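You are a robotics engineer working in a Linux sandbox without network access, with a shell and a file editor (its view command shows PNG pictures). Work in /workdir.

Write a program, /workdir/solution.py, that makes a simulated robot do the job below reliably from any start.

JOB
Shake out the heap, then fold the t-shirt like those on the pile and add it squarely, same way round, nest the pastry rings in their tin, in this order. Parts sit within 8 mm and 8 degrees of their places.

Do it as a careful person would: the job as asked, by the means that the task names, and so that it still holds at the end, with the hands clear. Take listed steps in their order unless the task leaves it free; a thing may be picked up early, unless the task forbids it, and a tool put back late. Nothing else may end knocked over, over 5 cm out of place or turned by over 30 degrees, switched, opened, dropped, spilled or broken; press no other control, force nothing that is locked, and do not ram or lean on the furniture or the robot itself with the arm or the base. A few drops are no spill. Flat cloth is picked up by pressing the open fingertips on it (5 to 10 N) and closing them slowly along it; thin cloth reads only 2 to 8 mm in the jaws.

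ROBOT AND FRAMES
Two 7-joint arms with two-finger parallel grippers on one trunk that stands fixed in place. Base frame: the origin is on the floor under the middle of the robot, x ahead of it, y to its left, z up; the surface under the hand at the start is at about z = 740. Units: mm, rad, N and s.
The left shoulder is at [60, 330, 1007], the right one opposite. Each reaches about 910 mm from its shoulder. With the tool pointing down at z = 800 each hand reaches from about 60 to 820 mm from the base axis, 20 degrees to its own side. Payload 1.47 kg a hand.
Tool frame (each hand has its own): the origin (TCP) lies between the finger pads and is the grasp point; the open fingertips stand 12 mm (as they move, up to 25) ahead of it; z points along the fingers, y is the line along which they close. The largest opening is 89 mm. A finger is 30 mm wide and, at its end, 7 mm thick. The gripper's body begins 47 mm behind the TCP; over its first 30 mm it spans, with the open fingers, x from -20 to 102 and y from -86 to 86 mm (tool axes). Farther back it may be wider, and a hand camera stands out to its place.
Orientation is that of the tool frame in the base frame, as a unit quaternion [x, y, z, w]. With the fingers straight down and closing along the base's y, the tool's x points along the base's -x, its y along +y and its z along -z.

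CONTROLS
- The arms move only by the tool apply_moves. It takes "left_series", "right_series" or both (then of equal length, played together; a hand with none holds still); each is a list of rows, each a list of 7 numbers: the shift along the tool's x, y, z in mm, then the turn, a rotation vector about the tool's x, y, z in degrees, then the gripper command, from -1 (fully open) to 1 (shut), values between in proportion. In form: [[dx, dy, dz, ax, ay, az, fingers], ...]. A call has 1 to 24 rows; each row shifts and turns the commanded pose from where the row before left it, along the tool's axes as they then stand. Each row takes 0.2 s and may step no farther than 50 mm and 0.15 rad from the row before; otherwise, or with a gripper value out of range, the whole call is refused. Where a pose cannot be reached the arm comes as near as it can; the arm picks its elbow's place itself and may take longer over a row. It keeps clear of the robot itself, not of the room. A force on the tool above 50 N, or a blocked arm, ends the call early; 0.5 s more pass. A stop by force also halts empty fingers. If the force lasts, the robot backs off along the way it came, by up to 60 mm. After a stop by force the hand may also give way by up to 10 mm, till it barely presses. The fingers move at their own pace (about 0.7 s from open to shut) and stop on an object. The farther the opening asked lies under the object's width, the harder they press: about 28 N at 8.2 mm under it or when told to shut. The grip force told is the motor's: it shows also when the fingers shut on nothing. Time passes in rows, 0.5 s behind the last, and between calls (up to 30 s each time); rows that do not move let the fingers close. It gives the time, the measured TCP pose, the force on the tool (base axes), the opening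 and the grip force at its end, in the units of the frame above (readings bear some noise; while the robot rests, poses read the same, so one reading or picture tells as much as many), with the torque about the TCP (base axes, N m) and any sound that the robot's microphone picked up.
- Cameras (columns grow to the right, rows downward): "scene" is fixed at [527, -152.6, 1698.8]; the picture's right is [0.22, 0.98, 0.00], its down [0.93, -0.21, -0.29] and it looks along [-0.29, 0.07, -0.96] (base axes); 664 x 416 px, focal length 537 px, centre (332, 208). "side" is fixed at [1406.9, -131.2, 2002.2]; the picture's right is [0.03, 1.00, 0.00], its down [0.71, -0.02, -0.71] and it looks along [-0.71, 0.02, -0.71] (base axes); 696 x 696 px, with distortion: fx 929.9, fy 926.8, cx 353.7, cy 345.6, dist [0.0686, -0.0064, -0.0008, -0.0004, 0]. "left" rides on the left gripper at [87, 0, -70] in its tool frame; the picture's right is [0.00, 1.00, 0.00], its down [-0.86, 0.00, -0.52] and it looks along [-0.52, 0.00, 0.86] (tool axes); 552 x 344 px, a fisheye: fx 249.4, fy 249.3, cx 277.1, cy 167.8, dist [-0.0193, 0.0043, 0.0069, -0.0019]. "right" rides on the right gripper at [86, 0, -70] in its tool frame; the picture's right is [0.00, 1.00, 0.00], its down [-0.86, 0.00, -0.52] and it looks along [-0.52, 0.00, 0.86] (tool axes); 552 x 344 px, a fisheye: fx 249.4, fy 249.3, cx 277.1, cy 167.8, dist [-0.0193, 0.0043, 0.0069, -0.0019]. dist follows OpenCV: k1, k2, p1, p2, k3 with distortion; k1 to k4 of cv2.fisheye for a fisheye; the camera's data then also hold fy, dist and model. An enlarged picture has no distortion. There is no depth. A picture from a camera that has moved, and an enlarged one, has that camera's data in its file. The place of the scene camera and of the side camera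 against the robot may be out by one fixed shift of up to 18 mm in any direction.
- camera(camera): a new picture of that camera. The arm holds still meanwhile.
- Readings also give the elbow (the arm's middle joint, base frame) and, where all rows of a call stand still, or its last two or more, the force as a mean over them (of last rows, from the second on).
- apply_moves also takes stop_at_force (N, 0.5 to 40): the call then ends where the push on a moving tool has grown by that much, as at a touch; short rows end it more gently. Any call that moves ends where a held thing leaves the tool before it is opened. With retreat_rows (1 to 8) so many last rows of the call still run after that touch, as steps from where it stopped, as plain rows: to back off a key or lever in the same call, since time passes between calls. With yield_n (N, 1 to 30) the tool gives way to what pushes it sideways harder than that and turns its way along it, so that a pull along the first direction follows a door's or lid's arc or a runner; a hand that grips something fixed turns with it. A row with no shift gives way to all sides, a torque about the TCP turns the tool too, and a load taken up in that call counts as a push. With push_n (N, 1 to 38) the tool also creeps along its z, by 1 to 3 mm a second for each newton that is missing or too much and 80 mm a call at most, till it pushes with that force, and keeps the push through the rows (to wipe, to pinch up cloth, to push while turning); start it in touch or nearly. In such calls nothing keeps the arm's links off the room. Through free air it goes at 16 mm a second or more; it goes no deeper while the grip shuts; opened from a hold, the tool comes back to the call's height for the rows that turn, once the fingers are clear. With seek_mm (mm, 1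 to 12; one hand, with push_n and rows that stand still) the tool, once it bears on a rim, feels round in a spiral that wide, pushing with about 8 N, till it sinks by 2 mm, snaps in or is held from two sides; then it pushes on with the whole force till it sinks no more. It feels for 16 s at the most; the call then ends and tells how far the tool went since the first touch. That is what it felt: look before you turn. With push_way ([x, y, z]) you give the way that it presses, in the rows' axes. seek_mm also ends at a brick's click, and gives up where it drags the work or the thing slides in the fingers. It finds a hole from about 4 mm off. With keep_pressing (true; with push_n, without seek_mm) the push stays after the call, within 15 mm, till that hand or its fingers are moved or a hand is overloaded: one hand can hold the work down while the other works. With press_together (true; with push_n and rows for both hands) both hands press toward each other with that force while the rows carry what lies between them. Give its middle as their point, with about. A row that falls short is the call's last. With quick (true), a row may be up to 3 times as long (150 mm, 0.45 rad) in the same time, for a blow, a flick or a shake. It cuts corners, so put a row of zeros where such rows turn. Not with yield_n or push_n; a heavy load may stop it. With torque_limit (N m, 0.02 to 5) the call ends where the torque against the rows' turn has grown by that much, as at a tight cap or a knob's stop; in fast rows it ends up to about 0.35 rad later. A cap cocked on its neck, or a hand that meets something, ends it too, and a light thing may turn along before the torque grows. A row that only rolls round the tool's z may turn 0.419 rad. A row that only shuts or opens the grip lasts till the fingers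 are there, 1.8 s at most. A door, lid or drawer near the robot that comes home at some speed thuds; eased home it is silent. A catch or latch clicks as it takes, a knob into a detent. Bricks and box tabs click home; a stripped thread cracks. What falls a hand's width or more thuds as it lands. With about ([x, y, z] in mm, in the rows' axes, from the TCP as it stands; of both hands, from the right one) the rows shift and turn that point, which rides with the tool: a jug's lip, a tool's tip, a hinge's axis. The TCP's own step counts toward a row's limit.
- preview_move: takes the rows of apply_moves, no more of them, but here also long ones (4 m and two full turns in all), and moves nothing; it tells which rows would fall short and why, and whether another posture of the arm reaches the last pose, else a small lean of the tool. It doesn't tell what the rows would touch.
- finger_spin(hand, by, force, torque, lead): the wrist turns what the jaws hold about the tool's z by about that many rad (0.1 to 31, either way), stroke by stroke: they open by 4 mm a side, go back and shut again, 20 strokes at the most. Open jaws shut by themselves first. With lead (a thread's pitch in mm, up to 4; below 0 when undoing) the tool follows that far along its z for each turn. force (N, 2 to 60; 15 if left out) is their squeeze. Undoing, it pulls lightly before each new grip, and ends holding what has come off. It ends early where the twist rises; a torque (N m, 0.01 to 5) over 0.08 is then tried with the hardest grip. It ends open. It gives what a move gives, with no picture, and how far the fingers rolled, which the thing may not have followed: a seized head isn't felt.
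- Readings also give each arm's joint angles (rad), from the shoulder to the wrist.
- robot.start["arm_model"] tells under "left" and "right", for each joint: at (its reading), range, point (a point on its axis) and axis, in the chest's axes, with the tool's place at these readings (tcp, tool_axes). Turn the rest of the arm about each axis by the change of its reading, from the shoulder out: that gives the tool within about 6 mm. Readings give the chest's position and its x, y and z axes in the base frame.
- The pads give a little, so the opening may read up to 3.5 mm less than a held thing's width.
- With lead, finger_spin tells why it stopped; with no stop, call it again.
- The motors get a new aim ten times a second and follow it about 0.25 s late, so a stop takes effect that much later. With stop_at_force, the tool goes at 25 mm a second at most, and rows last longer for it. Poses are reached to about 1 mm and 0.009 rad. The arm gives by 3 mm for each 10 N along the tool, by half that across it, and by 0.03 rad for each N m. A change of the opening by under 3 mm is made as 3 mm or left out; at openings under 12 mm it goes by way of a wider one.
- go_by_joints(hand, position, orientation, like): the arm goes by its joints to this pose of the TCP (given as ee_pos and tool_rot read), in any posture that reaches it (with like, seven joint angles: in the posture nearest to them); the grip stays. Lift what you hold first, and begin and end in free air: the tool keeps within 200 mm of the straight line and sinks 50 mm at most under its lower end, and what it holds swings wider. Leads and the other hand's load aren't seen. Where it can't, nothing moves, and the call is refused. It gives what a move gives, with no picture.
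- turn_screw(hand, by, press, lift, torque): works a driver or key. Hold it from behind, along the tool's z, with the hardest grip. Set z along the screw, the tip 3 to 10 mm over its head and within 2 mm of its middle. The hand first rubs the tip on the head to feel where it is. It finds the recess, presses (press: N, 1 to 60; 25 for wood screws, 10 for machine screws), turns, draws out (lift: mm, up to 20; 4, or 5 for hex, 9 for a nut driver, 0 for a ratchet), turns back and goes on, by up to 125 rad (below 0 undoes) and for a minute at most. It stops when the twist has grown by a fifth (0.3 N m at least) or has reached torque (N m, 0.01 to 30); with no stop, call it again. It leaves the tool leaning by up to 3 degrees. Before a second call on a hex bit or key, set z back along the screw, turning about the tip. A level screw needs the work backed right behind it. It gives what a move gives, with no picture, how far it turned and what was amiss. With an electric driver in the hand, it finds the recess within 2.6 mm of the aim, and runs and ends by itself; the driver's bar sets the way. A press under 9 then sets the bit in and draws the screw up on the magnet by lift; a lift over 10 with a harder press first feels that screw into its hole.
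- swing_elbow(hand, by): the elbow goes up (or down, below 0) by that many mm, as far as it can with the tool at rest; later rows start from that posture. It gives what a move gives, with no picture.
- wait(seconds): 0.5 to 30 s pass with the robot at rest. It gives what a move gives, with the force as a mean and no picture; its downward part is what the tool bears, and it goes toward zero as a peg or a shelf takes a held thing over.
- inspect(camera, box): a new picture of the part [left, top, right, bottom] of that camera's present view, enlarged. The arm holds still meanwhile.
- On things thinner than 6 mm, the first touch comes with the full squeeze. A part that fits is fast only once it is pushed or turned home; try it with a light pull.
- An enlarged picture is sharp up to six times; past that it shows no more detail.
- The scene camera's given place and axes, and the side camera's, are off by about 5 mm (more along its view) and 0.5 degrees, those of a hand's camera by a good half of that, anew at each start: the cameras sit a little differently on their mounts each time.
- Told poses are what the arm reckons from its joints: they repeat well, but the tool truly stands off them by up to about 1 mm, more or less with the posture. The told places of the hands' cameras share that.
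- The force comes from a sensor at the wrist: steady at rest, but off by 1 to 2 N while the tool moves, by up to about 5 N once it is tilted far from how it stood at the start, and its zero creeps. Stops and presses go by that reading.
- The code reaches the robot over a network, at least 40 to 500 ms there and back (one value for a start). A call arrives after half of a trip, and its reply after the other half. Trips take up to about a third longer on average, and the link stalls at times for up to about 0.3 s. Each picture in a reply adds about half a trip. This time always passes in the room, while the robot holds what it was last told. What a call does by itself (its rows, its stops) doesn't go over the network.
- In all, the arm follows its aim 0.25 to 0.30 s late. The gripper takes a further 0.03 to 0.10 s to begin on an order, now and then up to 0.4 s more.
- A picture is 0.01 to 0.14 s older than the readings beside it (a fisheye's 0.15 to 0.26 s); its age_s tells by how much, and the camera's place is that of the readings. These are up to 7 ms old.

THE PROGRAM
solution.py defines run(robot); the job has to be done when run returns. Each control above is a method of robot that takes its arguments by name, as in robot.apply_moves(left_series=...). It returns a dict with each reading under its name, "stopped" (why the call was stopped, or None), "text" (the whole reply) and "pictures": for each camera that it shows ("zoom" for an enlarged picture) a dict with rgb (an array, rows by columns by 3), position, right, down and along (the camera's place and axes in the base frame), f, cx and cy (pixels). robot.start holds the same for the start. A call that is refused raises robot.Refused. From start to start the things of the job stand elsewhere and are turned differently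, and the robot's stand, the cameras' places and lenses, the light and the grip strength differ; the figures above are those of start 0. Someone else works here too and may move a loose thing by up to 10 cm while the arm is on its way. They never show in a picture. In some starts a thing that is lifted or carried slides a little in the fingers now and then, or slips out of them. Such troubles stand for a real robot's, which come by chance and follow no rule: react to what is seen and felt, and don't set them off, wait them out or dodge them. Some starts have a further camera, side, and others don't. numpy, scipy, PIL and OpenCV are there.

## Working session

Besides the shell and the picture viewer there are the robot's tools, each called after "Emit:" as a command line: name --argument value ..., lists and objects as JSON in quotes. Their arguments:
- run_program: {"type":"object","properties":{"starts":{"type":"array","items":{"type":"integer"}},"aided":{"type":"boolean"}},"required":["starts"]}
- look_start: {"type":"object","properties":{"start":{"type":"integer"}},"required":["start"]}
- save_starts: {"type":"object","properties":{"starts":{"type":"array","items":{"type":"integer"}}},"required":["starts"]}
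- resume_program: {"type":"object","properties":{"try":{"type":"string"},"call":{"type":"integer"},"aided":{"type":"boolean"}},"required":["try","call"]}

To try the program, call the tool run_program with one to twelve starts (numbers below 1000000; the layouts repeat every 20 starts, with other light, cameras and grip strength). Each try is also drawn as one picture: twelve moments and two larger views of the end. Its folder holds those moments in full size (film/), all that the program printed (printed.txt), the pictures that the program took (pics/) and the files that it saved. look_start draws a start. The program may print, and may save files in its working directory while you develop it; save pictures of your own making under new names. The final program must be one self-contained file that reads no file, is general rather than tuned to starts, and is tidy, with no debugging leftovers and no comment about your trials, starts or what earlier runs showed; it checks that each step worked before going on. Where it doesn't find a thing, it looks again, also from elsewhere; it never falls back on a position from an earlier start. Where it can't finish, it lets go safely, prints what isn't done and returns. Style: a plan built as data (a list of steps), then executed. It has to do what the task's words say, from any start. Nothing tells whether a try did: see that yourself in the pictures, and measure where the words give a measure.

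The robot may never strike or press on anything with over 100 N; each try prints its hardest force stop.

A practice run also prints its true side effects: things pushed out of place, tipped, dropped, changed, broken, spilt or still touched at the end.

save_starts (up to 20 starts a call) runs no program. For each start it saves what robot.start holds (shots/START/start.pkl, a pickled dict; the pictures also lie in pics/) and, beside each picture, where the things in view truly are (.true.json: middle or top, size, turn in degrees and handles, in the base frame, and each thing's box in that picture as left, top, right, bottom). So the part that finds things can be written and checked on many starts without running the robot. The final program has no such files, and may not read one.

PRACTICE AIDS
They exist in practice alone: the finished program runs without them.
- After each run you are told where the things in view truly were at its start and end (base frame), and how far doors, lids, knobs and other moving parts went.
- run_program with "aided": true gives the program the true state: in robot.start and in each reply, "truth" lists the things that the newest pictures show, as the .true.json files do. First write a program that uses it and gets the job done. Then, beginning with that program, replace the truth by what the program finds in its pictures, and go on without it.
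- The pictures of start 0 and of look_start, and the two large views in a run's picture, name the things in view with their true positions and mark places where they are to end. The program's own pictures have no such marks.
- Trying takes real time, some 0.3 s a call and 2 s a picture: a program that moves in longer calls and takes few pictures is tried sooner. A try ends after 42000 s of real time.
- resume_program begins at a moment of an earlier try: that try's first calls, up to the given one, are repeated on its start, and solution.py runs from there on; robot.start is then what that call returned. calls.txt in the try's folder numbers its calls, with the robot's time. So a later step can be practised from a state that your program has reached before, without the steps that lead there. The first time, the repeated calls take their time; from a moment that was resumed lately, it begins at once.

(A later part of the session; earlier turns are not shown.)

```bash
cd /workdir; ls; wc -l src/*.py; cat build.sh
```

```text
__pycache__
build.sh
coll.py
core.py
corn.py
dev.py
devlog.py
devwrap.py
dry.py
dryr.py
exp004.py
exp007.py
exp008.py
exp009.py
exp014.py
fake.py
kin.py
lib.py
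lyingset.py
mont.py
pics
pinches.py
ringtest.py
runs
rv.py
shots
sol.py
solution.py
src
src_011
src_012
start0
viz
wrap010k.py
wrap011.py
wrap012.py
wrap013.py
wrap015.py
wrap016.py
  239 src/a_motion.py
  226 src/b_vision.py
  393 src/c_shirt.py
  233 src/d_rings.py
   42 src/z_plan.py
 1133 total
#!/bin/bash
# joins src/*.py into sol.py (the self-contained program)
cd /workdir; cat src/[a-z]_*.py > sol.py; python3 -c "import sol"
```

```bash
cd /workdir; cat src/a_motion.py
```

```text
from collections import Counter, namedtuple
from functools import partial

import cv2
import numpy as np
from scipy import ndimage
from scipy.optimize import least_squares
from scipy.signal import fftconvolve
from scipy.spatial.transform import Rotation

LEFT, RIGHT = HANDS = ('left', 'right')
OTHER = {LEFT: RIGHT, RIGHT: LEFT}
SIDE = {LEFT: 1, RIGHT: -1}
SHOULDER = {hand: np.array([60., 330. * SIDE[hand], 1007.]) for hand in HANDS}
CAMERA_ON_TOOL = np.array([86.5, 0., -70.])
FULL_GAP = 88.7
TABLE = 740.
TIP, FINGER = 24., 7.
UP = np.array([0., 0., 1.])
FAST, BRISK = 125., 80.
AREA_X, AREA_Y = (222., 720.), (-580., -115.)
PILE_TOP = 782.
FOLDED = np.array([229., 189.])
HALF_SHIRT = np.array([(0, 0), (0, 159), (252, 159), (247, 202), (323, 240), (390, 122), (430, 50), (419, 0)], float)
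SHIRT_PARTS = {'hem': (0, 1), 'side': (1, 2), 'sleeve': (2, 5), 'shoulder': (5, 7)}
HEM_CORNER, SLEEVE_TIP, NECK_CORNER = HALF_SHIRT[[1, 4, 6]]
WIDEST_SPAN = 435.
HEM_FLAP, PAST_NECK, STRIP_WIDTH, HEM_WIDTH = 78., 47., 190., 170.
FOLD_GAP, FOLD_RISE, FOLD_SLACK = 36., .75, {LEFT: 20., RIGHT: 42.}
EdgeGrip = namedtuple('EdgeGrip', 'inset gap lean')
HEM_GRIP, FOLD_GRIP = EdgeGrip(12., 36., 6.), EdgeGrip(12., 42., 14.)
SPLAY, CLOSEST_SPAN = 24., 140.
DRAG_HEIGHT, DRAG_SAG, FOLD_LOSS = 160., 76., 15.
BITE, OVERSHOOT, END_LEAN, END_HEIGHT = 22., 22., 10., 16.
Rim = namedtuple('Rim', 'diameter wall top')
TIN, TIN_FLOOR = Rim(68.7, 3.35, TABLE + 22), TABLE + 4
RING_HEIGHT, RING_GRIP = 32., 8.
RINGS = [Rim(diameter, 1.3, TABLE + RING_HEIGHT) for diameter in (58., 48.5, 39., 29.5, 20.)]
NEST_TOP = TIN_FLOOR + RING_HEIGHT
POINTING_DOWN = Rotation.from_euler('x', 180, degrees=True)


def unit(degrees):
    return np.array([np.cos(np.radians(degrees)), np.sin(np.radians(degrees))])


def axes(degrees):
    return np.array([unit(degrees), unit(degrees + 90)])


def bearing(v):
    return float(np.degrees(np.arctan2(v[1], v[0])))


def length(v):
    return float(np.linalg.norm(v))


def wrap(angle, around=0., period=360.):
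    """The angle plus as many periods as bring it nearest to `around`."""
    return around + (angle - around + period / 2) % period - period / 2


def at(xy, z):
    return np.array([xy[0], xy[1], z], float)


def outward(hand, xy):
    return bearing(np.asarray(xy)[:2] - SHOULDER[hand][:2])


def tool_frame(spin, lean):
    """Fingers down, camera toward the bearing `spin`, then the fingers tipped toward `lean` (degrees)."""
    tip = Rotation.from_rotvec([lean[1], -lean[0], 0.], degrees=True)
    return tip * Rotation.from_euler('z', spin, degrees=True) * POINTING_DOWN


def lean_needed(hand, place, lean=(0., 0.)):
    """How much the tool has to lean outward, on top of `lean`, for the wrist to stay within the arm's length."""
    more = np.arange(0., 80., .5)
    leans = np.radians(np.asarray(lean) + more[:, None] * unit(outward(hand, place)))
    tilt = np.linalg.norm(leans, axis=1, keepdims=True)
    ways = np.hstack([leans * np.sinc(tilt / np.pi), -np.cos(tilt)])
    wrist = place - 269 * ways - SHOULDER[hand]
    along = (wrist * ways).sum(1)
    across = np.linalg.norm(wrist - along[:, None] * ways, axis=1)
    return float(more[np.argmin(np.maximum(np.hypot(along, across - 76), 634.))])


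def to(place=None, spin=None, lean=None, gap=None):
    """A goal for one hand; what is left out stays as it is."""
    nan = float('nan')
    return np.r_[[nan] * 3 if place is None else place, nan if spin is None else spin,
                 [nan] * 2 if lean is None else lean, nan if gap is None else gap].astype(float)


def fingertips(place, spin, lean, gap=None):
    """The goal that puts the tips of the nearly closed fingers at `place`."""
    return to(place - TIP * tool_frame(spin, lean).apply(UP), spin, lean, gap)


def abreast(middle, z, heading, span, leans, splays=(0., SPLAY)):
    """The goals for both hands in a row across `heading`, the fingers leaning toward it and the wrists splayed apart."""
    inward = {hand: SIDE[hand] * unit(heading + 90) for hand in HANDS}
    return {hand: fingertips(at(middle - span / 2 * inward[hand], z), heading + 90, lean * unit(heading) + splay * inward[hand])
            for hand, lean, splay in zip(HANDS, leans, splays)}


AROUND = np.arange(360.)
CIRCLE = unit(AROUND).T
PARKED = {LEFT: to([330, 20, 1050], -55, (0, 0)), RIGHT: to([330, -540, 1120], 0, (0, 0))}


class Arms:
    """Moves both hands along paths given in the base frame. A pose is x, y, z, spin, lean (2), gap."""

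    def __init__(self, robot):
        self.robot = robot
        self.read = dict(robot.start)
        self.pose = {}
        for hand in HANDS:
            frame = self.frame(hand)
            way = frame.apply(UP)
            lean = np.degrees(np.arccos(np.clip(-way[2], -1, 1))) * unit(bearing(way))
            spin = bearing((tool_frame(0., lean) * POINTING_DOWN).inv().apply(frame.apply([1., 0., 0.])))
            wrist = outward(hand, self.place(hand)) + SIDE[hand] * np.degrees(self.read[hand + '_joint angles'][6])
            gap = self.opening(hand) if self.read[hand + '_grasp_force'] < 5 else 0.
            self.pose[hand] = to(self.place(hand), wrap(spin, wrist), lean, gap)

    def call(self, name, **arguments):
        reply = getattr(self.robot, name)(**arguments)
        self.read.update(reply)
        return reply

    def place(self, hand):
        return np.array(self.read[hand + '_ee_pos'], float)

    def frame(self, hand):
        return Rotation.from_quat(self.read[hand + '_tool_rot'])

    def opening(self, hand):
        return self.read[hand + '_opening']

    @staticmethod
    def reachable_frame(hand, pose):
        more = lean_needed(hand, pose[:3], pose[4:6])
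        return tool_frame(pose[3], pose[4:6] + more * unit(outward(hand, pose)))

    def spread(self, poses, leg, step, turn):
        """The poses, one per row, that lead from `poses` through a leg at the given pace."""
        goals = {h: np.where(np.isnan(leg.get(h, to())), p, leg.get(h, to())) for h, p in poses.items()}
        share = np.linspace(0, 1, 25)
        cost = np.full(len(share) - 1, 1e-9)
        for h in poses:
            line = poses[h] + share[:, None] * (goals[h] - poses[h])
            frames = Rotation.concatenate([self.reachable_frame(h, p) for p in line])
            cost = np.maximum.reduce([cost, np.linalg.norm(np.diff(line[:, :3], axis=0), axis=1) / step,
                                      (frames[:-1].inv() * frames[1:]).magnitude() / turn])
        rows = max(leg.get('rows', 1), int(np.ceil(cost.sum() - 1e-3)))
        stops = np.interp(np.arange(1, rows + 1) / rows, np.r_[0, np.cumsum(cost)] / cost.sum(), share)
        return [{h: poses[h] + s * (goals[h] - poses[h]) for h in poses} for s in stops]

    def move(self, *legs, step=48., **options):
        """Plays legs ({hand: goal}, with 'rows' to slow one down). Tells whether all of them ran."""
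        quick = step > 50 or any(leg.get('step', 0) > 50 for leg in legs)
        most_step, most_turn = (149., .448) if quick else (49.8, .149)
        track = [{h: self.pose[h] for h in HANDS if any(h in leg for leg in legs)}]
        for leg in legs:
            pace = leg.get('step', step)
            track += self.spread(track[-1], leg, pace, min(.4, max(.135, pace / 300)) if quick else .135)
        if quick:
            options['quick'] = True
        for first in range(1, len(track), 24):
            part = track[first:first + 24]
            series = {}
            for h in part[0]:
                place, frame, rows = self.place(h), self.frame(h), []
                for pose in (poses[h] for poses in part):
                    shift = frame.inv().apply(pose[:3] - place)
                    twist = (frame.inv() * self.reachable_frame(h, pose)).as_rotvec()
                    shift *= most_step / max(most_step, length(shift))
                    twist *= most_turn / max(most_turn, length(twist))
                    rows.append([*shift, *np.degrees(twist), np.clip(1 - 2 * pose[6] / FULL_GAP, -1, 1)])
                    place, frame = place + frame.apply(shift), frame * Rotation.from_rotvec(twist)
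                series[h + '_series'] = np.round(rows, 5).tolist()
            stopped = self.call('apply_moves', **series, **options)['stopped']
            if 'push_n' not in options:
                stopped = stopped or any(length(p[:3] - self.place(h)) > 18 for h, p in part[-1].items())
            for h in part[0]:
                if stopped:
                    poses = [poses[h] for poses in track[first - 1:first + 24]]
                    self.pose[h] = min(poses[::-1], key=lambda p: length(p[:3] - self.place(h))).copy()
                else:
                    self.pose[h] = part[-1][h].copy()
                if stopped or 'push_n' in options:
                    self.pose[h][:3] = self.place(h)
            if stopped:
                return False
        return True

    def askew(self, hand):
        """Whether the elbow has wandered off to one side."""
        return abs(self.read[hand + '_joint angles'][2]) > .42

    def take_posture(self, hand, goal):
        """Goes to a pose with the elbow up and the wrist unwound."""
        out = outward(hand, goal)
        like = np.radians([-SIDE[hand] * out, -25, 0, 110, 0, 70, SIDE[hand] * (goal[3] - out)])
        try:
            self.call('go_by_joints', hand=hand, position=goal[:3].tolist(), like=like.tolist(),
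                      orientation=self.reachable_frame(hand, goal).as_quat().tolist())
        except self.robot.Refused:
            return
        self.pose[hand][:6] = goal[:6]


def viewpoint(xy, height, spin):
    """The goal that puts the hand's camera straight over xy, with the fingers out of its view."""
    lean = 22. * unit(spin)
    return to(at(xy, TABLE + height) - tool_frame(spin, lean).apply(CAMERA_ON_TOOL), spin, lean, FULL_GAP)


def project(picture, points):
    """Pixels of base-frame points in an enlarged (undistorted) picture."""
    d = np.asarray(points, float) - picture['position']
    depth = np.maximum(d @ np.asarray(picture['along']), 1.)
    return np.stack([picture['f'] * (d @ np.asarray(picture['right'])) / depth + picture['cx'],
                     picture['f'] * (d @ np.asarray(picture['down'])) / depth + picture['cy']], -1)


def unproject(picture, pixels, z):
    """Where the rays through pixels meet the level plane at height z."""
    pixels = np.asarray(pixels, float)
    ray = (np.asarray(picture['along']) + (pixels[..., :1] - picture['cx']) / picture['f'] * picture['right']
           + (pixels[..., 1:] - picture['cy']) / picture['f'] * picture['down'])
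    origin = np.asarray(picture['position'], float)
    return origin[:2] + ray[..., :2] * (z - origin[2]) / ray[..., 2:]
```

```bash
cd /workdir; cat src/b_vision.py
```

```text
class TopView:
    """A picture redrawn as seen from straight above, on the plane at height z."""
    CELL = 2.
    ORIGIN = np.array([130., -760.])
    SHAPE = (390, 520)

    def __init__(self, picture, z):
        self.z, self.eye = z, np.asarray(picture['position'], float)
        self.xy = self.ORIGIN + self.CELL * np.stack(np.indices(self.SHAPE), -1)
        pixels = project(picture, np.dstack([self.xy, np.full(self.SHAPE, z)])).astype(np.float32)
        smooth = cv2.GaussianBlur(picture['rgb'].astype(np.float32), (0, 0), 1.)
        self.rgb = cv2.remap(smooth, pixels[..., 0], pixels[..., 1], cv2.INTER_LINEAR) + 8
        red, green, blue = np.moveaxis(self.rgb, -1, 0)
        self.pink = ndimage.binary_opening((red + blue > 2.37 * green) & (red > blue) & (blue > .95 * green))

    def hidden_by(self, corners, top):
        """The cells covered by a block that stands on the table."""
        seen = [self.eye[:2] + (corners - self.eye[:2]) * (self.eye[2] - self.z) / (self.eye[2] - z) for z in (TABLE, top)]
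        cells = np.round((np.vstack(seen) - self.ORIGIN) / self.CELL).astype(np.int32)[:, ::-1]
        return cv2.fillConvexPoly(np.zeros(self.SHAPE, np.uint8), cv2.convexHull(cells), 1) > 0

    def patches(self, hidden=False):
        """The patches of cloth, the largest first."""
        pink = self.pink & ~np.asarray(hidden)
        labels, count = ndimage.label(ndimage.binary_fill_holes(ndimage.binary_closing(pink, iterations=2)))
        found = [labels == k for k in range(1, count + 1)]
        return [Patch(mask, self.xy[mask], self.xy[ndimage.binary_erosion(mask, iterations=3) & ~pink])
                for mask in sorted(found, key=np.sum, reverse=True) if mask.sum() * self.CELL ** 2 > 6000]


class Frame(namedtuple('Frame', 'origin heading')):
    """Axes on the table: `ahead` toward the collar, `left` across."""

    @property
    def ahead(self):
        return unit(self.heading)

    @property
    def left(self):
        return unit(self.heading + 90)

    def local(self, points):
        return (points - self.origin) @ np.array([self.ahead, self.left]).T

    def world(self, ahead, left):
        return self.origin + ahead * self.ahead + left * self.left

    def corners(self, size):
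        return np.array([self.world(a * size[0] / 2, b * size[1] / 2) for a in (1, -1) for b in (1, -1)])


class Patch(namedtuple('Patch', 'mask points printed')):
    """The cells of a piece of cloth, and those among them that show its print."""

    @property
    def area(self):
        return len(self.points) * TopView.CELL ** 2

    @property
    def face_up(self):
        return len(self.printed) * TopView.CELL ** 2 > 1200

    def box(self):
        """The tightest rectangle: its frame, headed away from the print, and its length and width."""
        middle, size, angle = cv2.minAreaRect(self.points.astype(np.float32))
        if size[0] < size[1]:
            size, angle = size[::-1], angle + 90
        collar = np.array(middle) - self.printed.mean(0) if self.face_up else unit(0)
        return Frame(np.array(middle), wrap(wrap(angle, bearing(collar), 180))), np.array(size) + TopView.CELL

    def inward(self, tip):
        """The way from a point of the outline into the cloth."""
        way = self.points[np.linalg.norm(self.points - tip, axis=1) < 50].mean(0) - tip
        return way / length(way)

    def corner(self, near, toward):
        """The cloth's corner that is nearest to a place and points toward a bearing."""
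        distance = np.linalg.norm(self.points - near, axis=1)
        close = self.points[distance < distance.min() + 30]
        return close[np.argmax(close @ unit(toward))]

    def ends(self, frame, left, width=10.):
        """Where the cloth begins and ends along a line that runs ahead in a frame."""
        local = frame.local(self.points)
        off = abs(local[:, 1] - left)
        along = local[off < off.min() + width, 0]
        return along.min(), along.max()

    def flank(self, frame, side, stations):
        """How far the cloth reaches out to one side of a frame, at each station along it."""
        local = frame.local(self.points)
        return np.array([np.max(side * local[abs(local[:, 0] - s) < 3, 1], initial=-500.) for s in stations])


def signed_distance(mask, cell):
    """How far each cell lies outside the mask; below zero within it."""
    return cell * np.where(mask, .5 - ndimage.distance_transform_edt(mask), ndimage.distance_transform_edt(~mask) - .5)


class Outline:
    """The outline of a spread t-shirt, laid over a patch of cloth as well as it goes. Its frame stands on the hem."""

    def __init__(self, patch):
        self.distance = signed_distance(patch.mask, TopView.CELL)
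        rough = self.search(patch.mask)
        samples = np.vstack([self.samples(part, side) for part in SHIRT_PARTS for side in (1, -1)])
        best = least_squares(lambda x: self.misses(Frame(x[:2], x[2]), samples), [*rough.origin, rough.heading],
                             loss='arctan', f_scale=6, x_scale=[1, 1, .25]).x
        self.frame = Frame(best[:2], wrap(best[2]))

    @staticmethod
    def search(mask):
        cell, radius, middle = 2 * TopView.CELL, 75, NECK_CORNER[0] / 2
        polygon = np.vstack([HALF_SHIRT, HALF_SHIRT[-2:0:-1] * [1, -1]]) - [middle, 0]
        shape = cv2.fillPoly(np.zeros((2 * radius + 1,) * 2, np.uint8), [np.int32(polygon[:, ::-1] / cell + radius + .5)], 1) > 0
        distance = signed_distance(shape, cell)
        weights = np.float32(.35 * shape - np.sign(distance) * np.clip(1.5 - abs(distance) / 12, 0, 1))
        cloth = np.pad(cv2.resize(np.float32(mask), None, fx=.5, fy=.5, interpolation=cv2.INTER_AREA), radius)

        def match(heading):
            turned = cv2.warpAffine(weights, cv2.getRotationMatrix2D((radius, radius), heading, 1), weights.shape)
            return *cv2.minMaxLoc(cv2.matchTemplate(cloth, turned, cv2.TM_CCORR))[1::2], heading
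        _, place, heading = max(map(match, np.arange(-180., 180., 3.)))
        return Frame(TopView.ORIGIN + cell * np.array(place[::-1]) - middle * unit(heading), heading)

    @staticmethod
    def samples(part, side):
        first, last = SHIRT_PARTS[part]
        edges = zip(HALF_SHIRT[first:last], HALF_SHIRT[first + 1:last + 1])
        return np.vstack([np.linspace(a, b, int(length(b - a) / 7), endpoint=False) for a, b in edges]) * [1, side]

    def misses(self, frame, samples):
        cells = (frame.origin + samples @ np.array([frame.ahead, frame.left]) - TopView.ORIGIN) / TopView.CELL
        return ndimage.map_coordinates(self.distance, cells.T, order=1, mode='nearest')

    def shows(self, part, *sides):
        """Whether the cloth follows this part of the outline on the given sides (1 left, -1 right)."""
        return all(np.mean(abs(self.misses(self.frame, self.samples(part, side))) < 12) > .68 for side in sides)

    def heads(self, heading):
        return abs(wrap(self.frame.heading - heading)) < 26

    def place(self, point, side):
        return self.frame.world(point[0], side * point[1])


def straight_line(stations, values):
    """Slope and offset of the line through most of the values."""
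    first, second = np.triu_indices(len(stations), 3)
    slope = np.median((values[second] - values[first]) / (stations[second] - stations[first]))
    return slope, np.median(values - slope * stations)


def score_of(found):
    return found[1]


class Edges:
    """The edges that a picture shows on a level square."""

    def __init__(self, picture, xy, z, reach, cell):
        steps = np.arange(-reach, reach + cell / 2, cell)
        self.cell, self.xy = cell, np.asarray(xy) + np.stack(np.meshgrid(steps, steps, indexing='ij'), -1)
        self.eye = picture['position'] - at(xy, z)
        pixels = project(picture, np.dstack([self.xy, np.full(self.xy.shape[:2], z)])).astype(np.float32)
        self.rgb = 12 + cv2.remap(picture['rgb'].astype(np.float32), pixels[..., 0], pixels[..., 1], cv2.INTER_CUBIC,
                                  borderMode=cv2.BORDER_REPLICATE).clip(0)
        slope = np.gradient(cv2.GaussianBlur(np.log(self.rgb[..., :2].mean(2)), (0, 0), .6 + .2 / cell), cell)
        self.strength, self.way = np.tanh(np.hypot(*slope) / .06), np.arctan2(slope[1], slope[0])
        self.blue = np.clip(3 * (self.rgb[..., 2] / self.rgb[..., 0] - 1.2), 0, 1)

    def mean_at(self, values, offsets, weights=1.):
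        """For each cell, the weighted mean of the values at these offsets from it."""
        cells = np.round(offsets / self.cell).astype(int)
        middle = abs(cells).max()
        kernel = np.zeros((2 * middle + 1,) * 2, complex)
        np.add.at(kernel, tuple((middle - cells).T), weights)
        return fftconvolve(values, kernel / len(cells), 'same').real

    def facing(self, offsets, bearings, orders):
        """How well the edges at these offsets face the given ways. Order 1 asks for the brighter side to lie that way."""
        return np.mean([self.mean_at(self.strength * np.exp(1j * n * self.way), offsets, np.exp(-1j * n * np.radians(bearings)))
                        for n in orders], 0)

    def best(self, scores):
        cell = np.unravel_index(np.argmax(scores), scores.shape)
        return self.xy[cell], scores[cell]

    def rim(self, rim, allowed=True):
        """The middle of a rim that is brighter than its inside, and how well it shows, from 0 to 1."""
        inner = self.facing(CIRCLE * (rim.diameter / 2 - rim.wall), AROUND, (1, 2, 4))
        return self.best(allowed * (.7 * inner + .3 * self.facing(CIRCLE * rim.diameter / 2, AROUND, (2, 4))))

    def tilted(self, ring, allowed):
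        """The middle, score and direction of tilt of a ring's rim that shows as an ellipse."""
        def fit(squash, axis):
            rim, normals = CIRCLE * [squash, 1] * (ring.diameter - ring.wall) / 2 @ axes(axis), CIRCLE * [1, squash]
            return *self.best(allowed * self.facing(rim, np.degrees(np.arctan2(*normals.T[::-1])) + axis, (2, 4))), axis
        return max((fit(squash, axis) for squash in (.93, .85, .77, .68) for axis in range(0, 180, 12)), key=score_of)

    def tin(self, allowed=True):
        on_rim, beside = (self.mean_at(self.blue, CIRCLE * (TIN.diameter / 2 + out)) for out in (-TIN.wall / 2, 8))
        return self.best(allowed * (on_rim - beside))

    def is_blue(self, xy, rim):
        cells = (xy + CIRCLE * (rim.diameter - rim.wall) / 2 - self.xy[0, 0]) / self.cell
        return ndimage.map_coordinates(self.blue, cells.T, order=1, mode='nearest').mean() > .5

    def lying(self, ring, step, allowed):
        """The middle, score and axis of a ring on its side: two arches, joined by shading that runs along its axis."""
        arch, lines = ring.diameter / 2 * unit(np.linspace(15, 165, 31)).T, np.linspace(-.75, .75, 9)
        rise = arch[:, 1:] / (self.eye[2] - arch[:, 1:])

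        def fit(axis):
            def seen(along):
                points = along * RING_HEIGHT / 2 * unit(axis) + arch[:, :1] * unit(axis + 90)
                return points + (points - self.eye[:2]) * rise
            ends = [self.facing(end, np.degrees(np.arctan2(*np.gradient(end, axis=0).T[::-1])) + 90, (2, 4)) for end in (seen(-1), seen(1))]
            sides = np.array([(a * RING_HEIGHT, b * ring.diameter) for a in lines for b in (-1, 1)]) / 2 @ axes(axis)
            runs = self.facing(np.vstack([seen(a) for a in lines]), axis + 90, [2]) + self.facing(sides, axis + 90, (2, 4)) / 2
            return *self.best(allowed * np.cbrt(np.prod(np.clip([*ends, runs], 0, 1), 0))), axis
        return max(map(fit, np.arange(0., 180., step)), key=score_of)

    def within(self, distance, xy):
        return np.linalg.norm(self.xy - xy, axis=2) < distance
```

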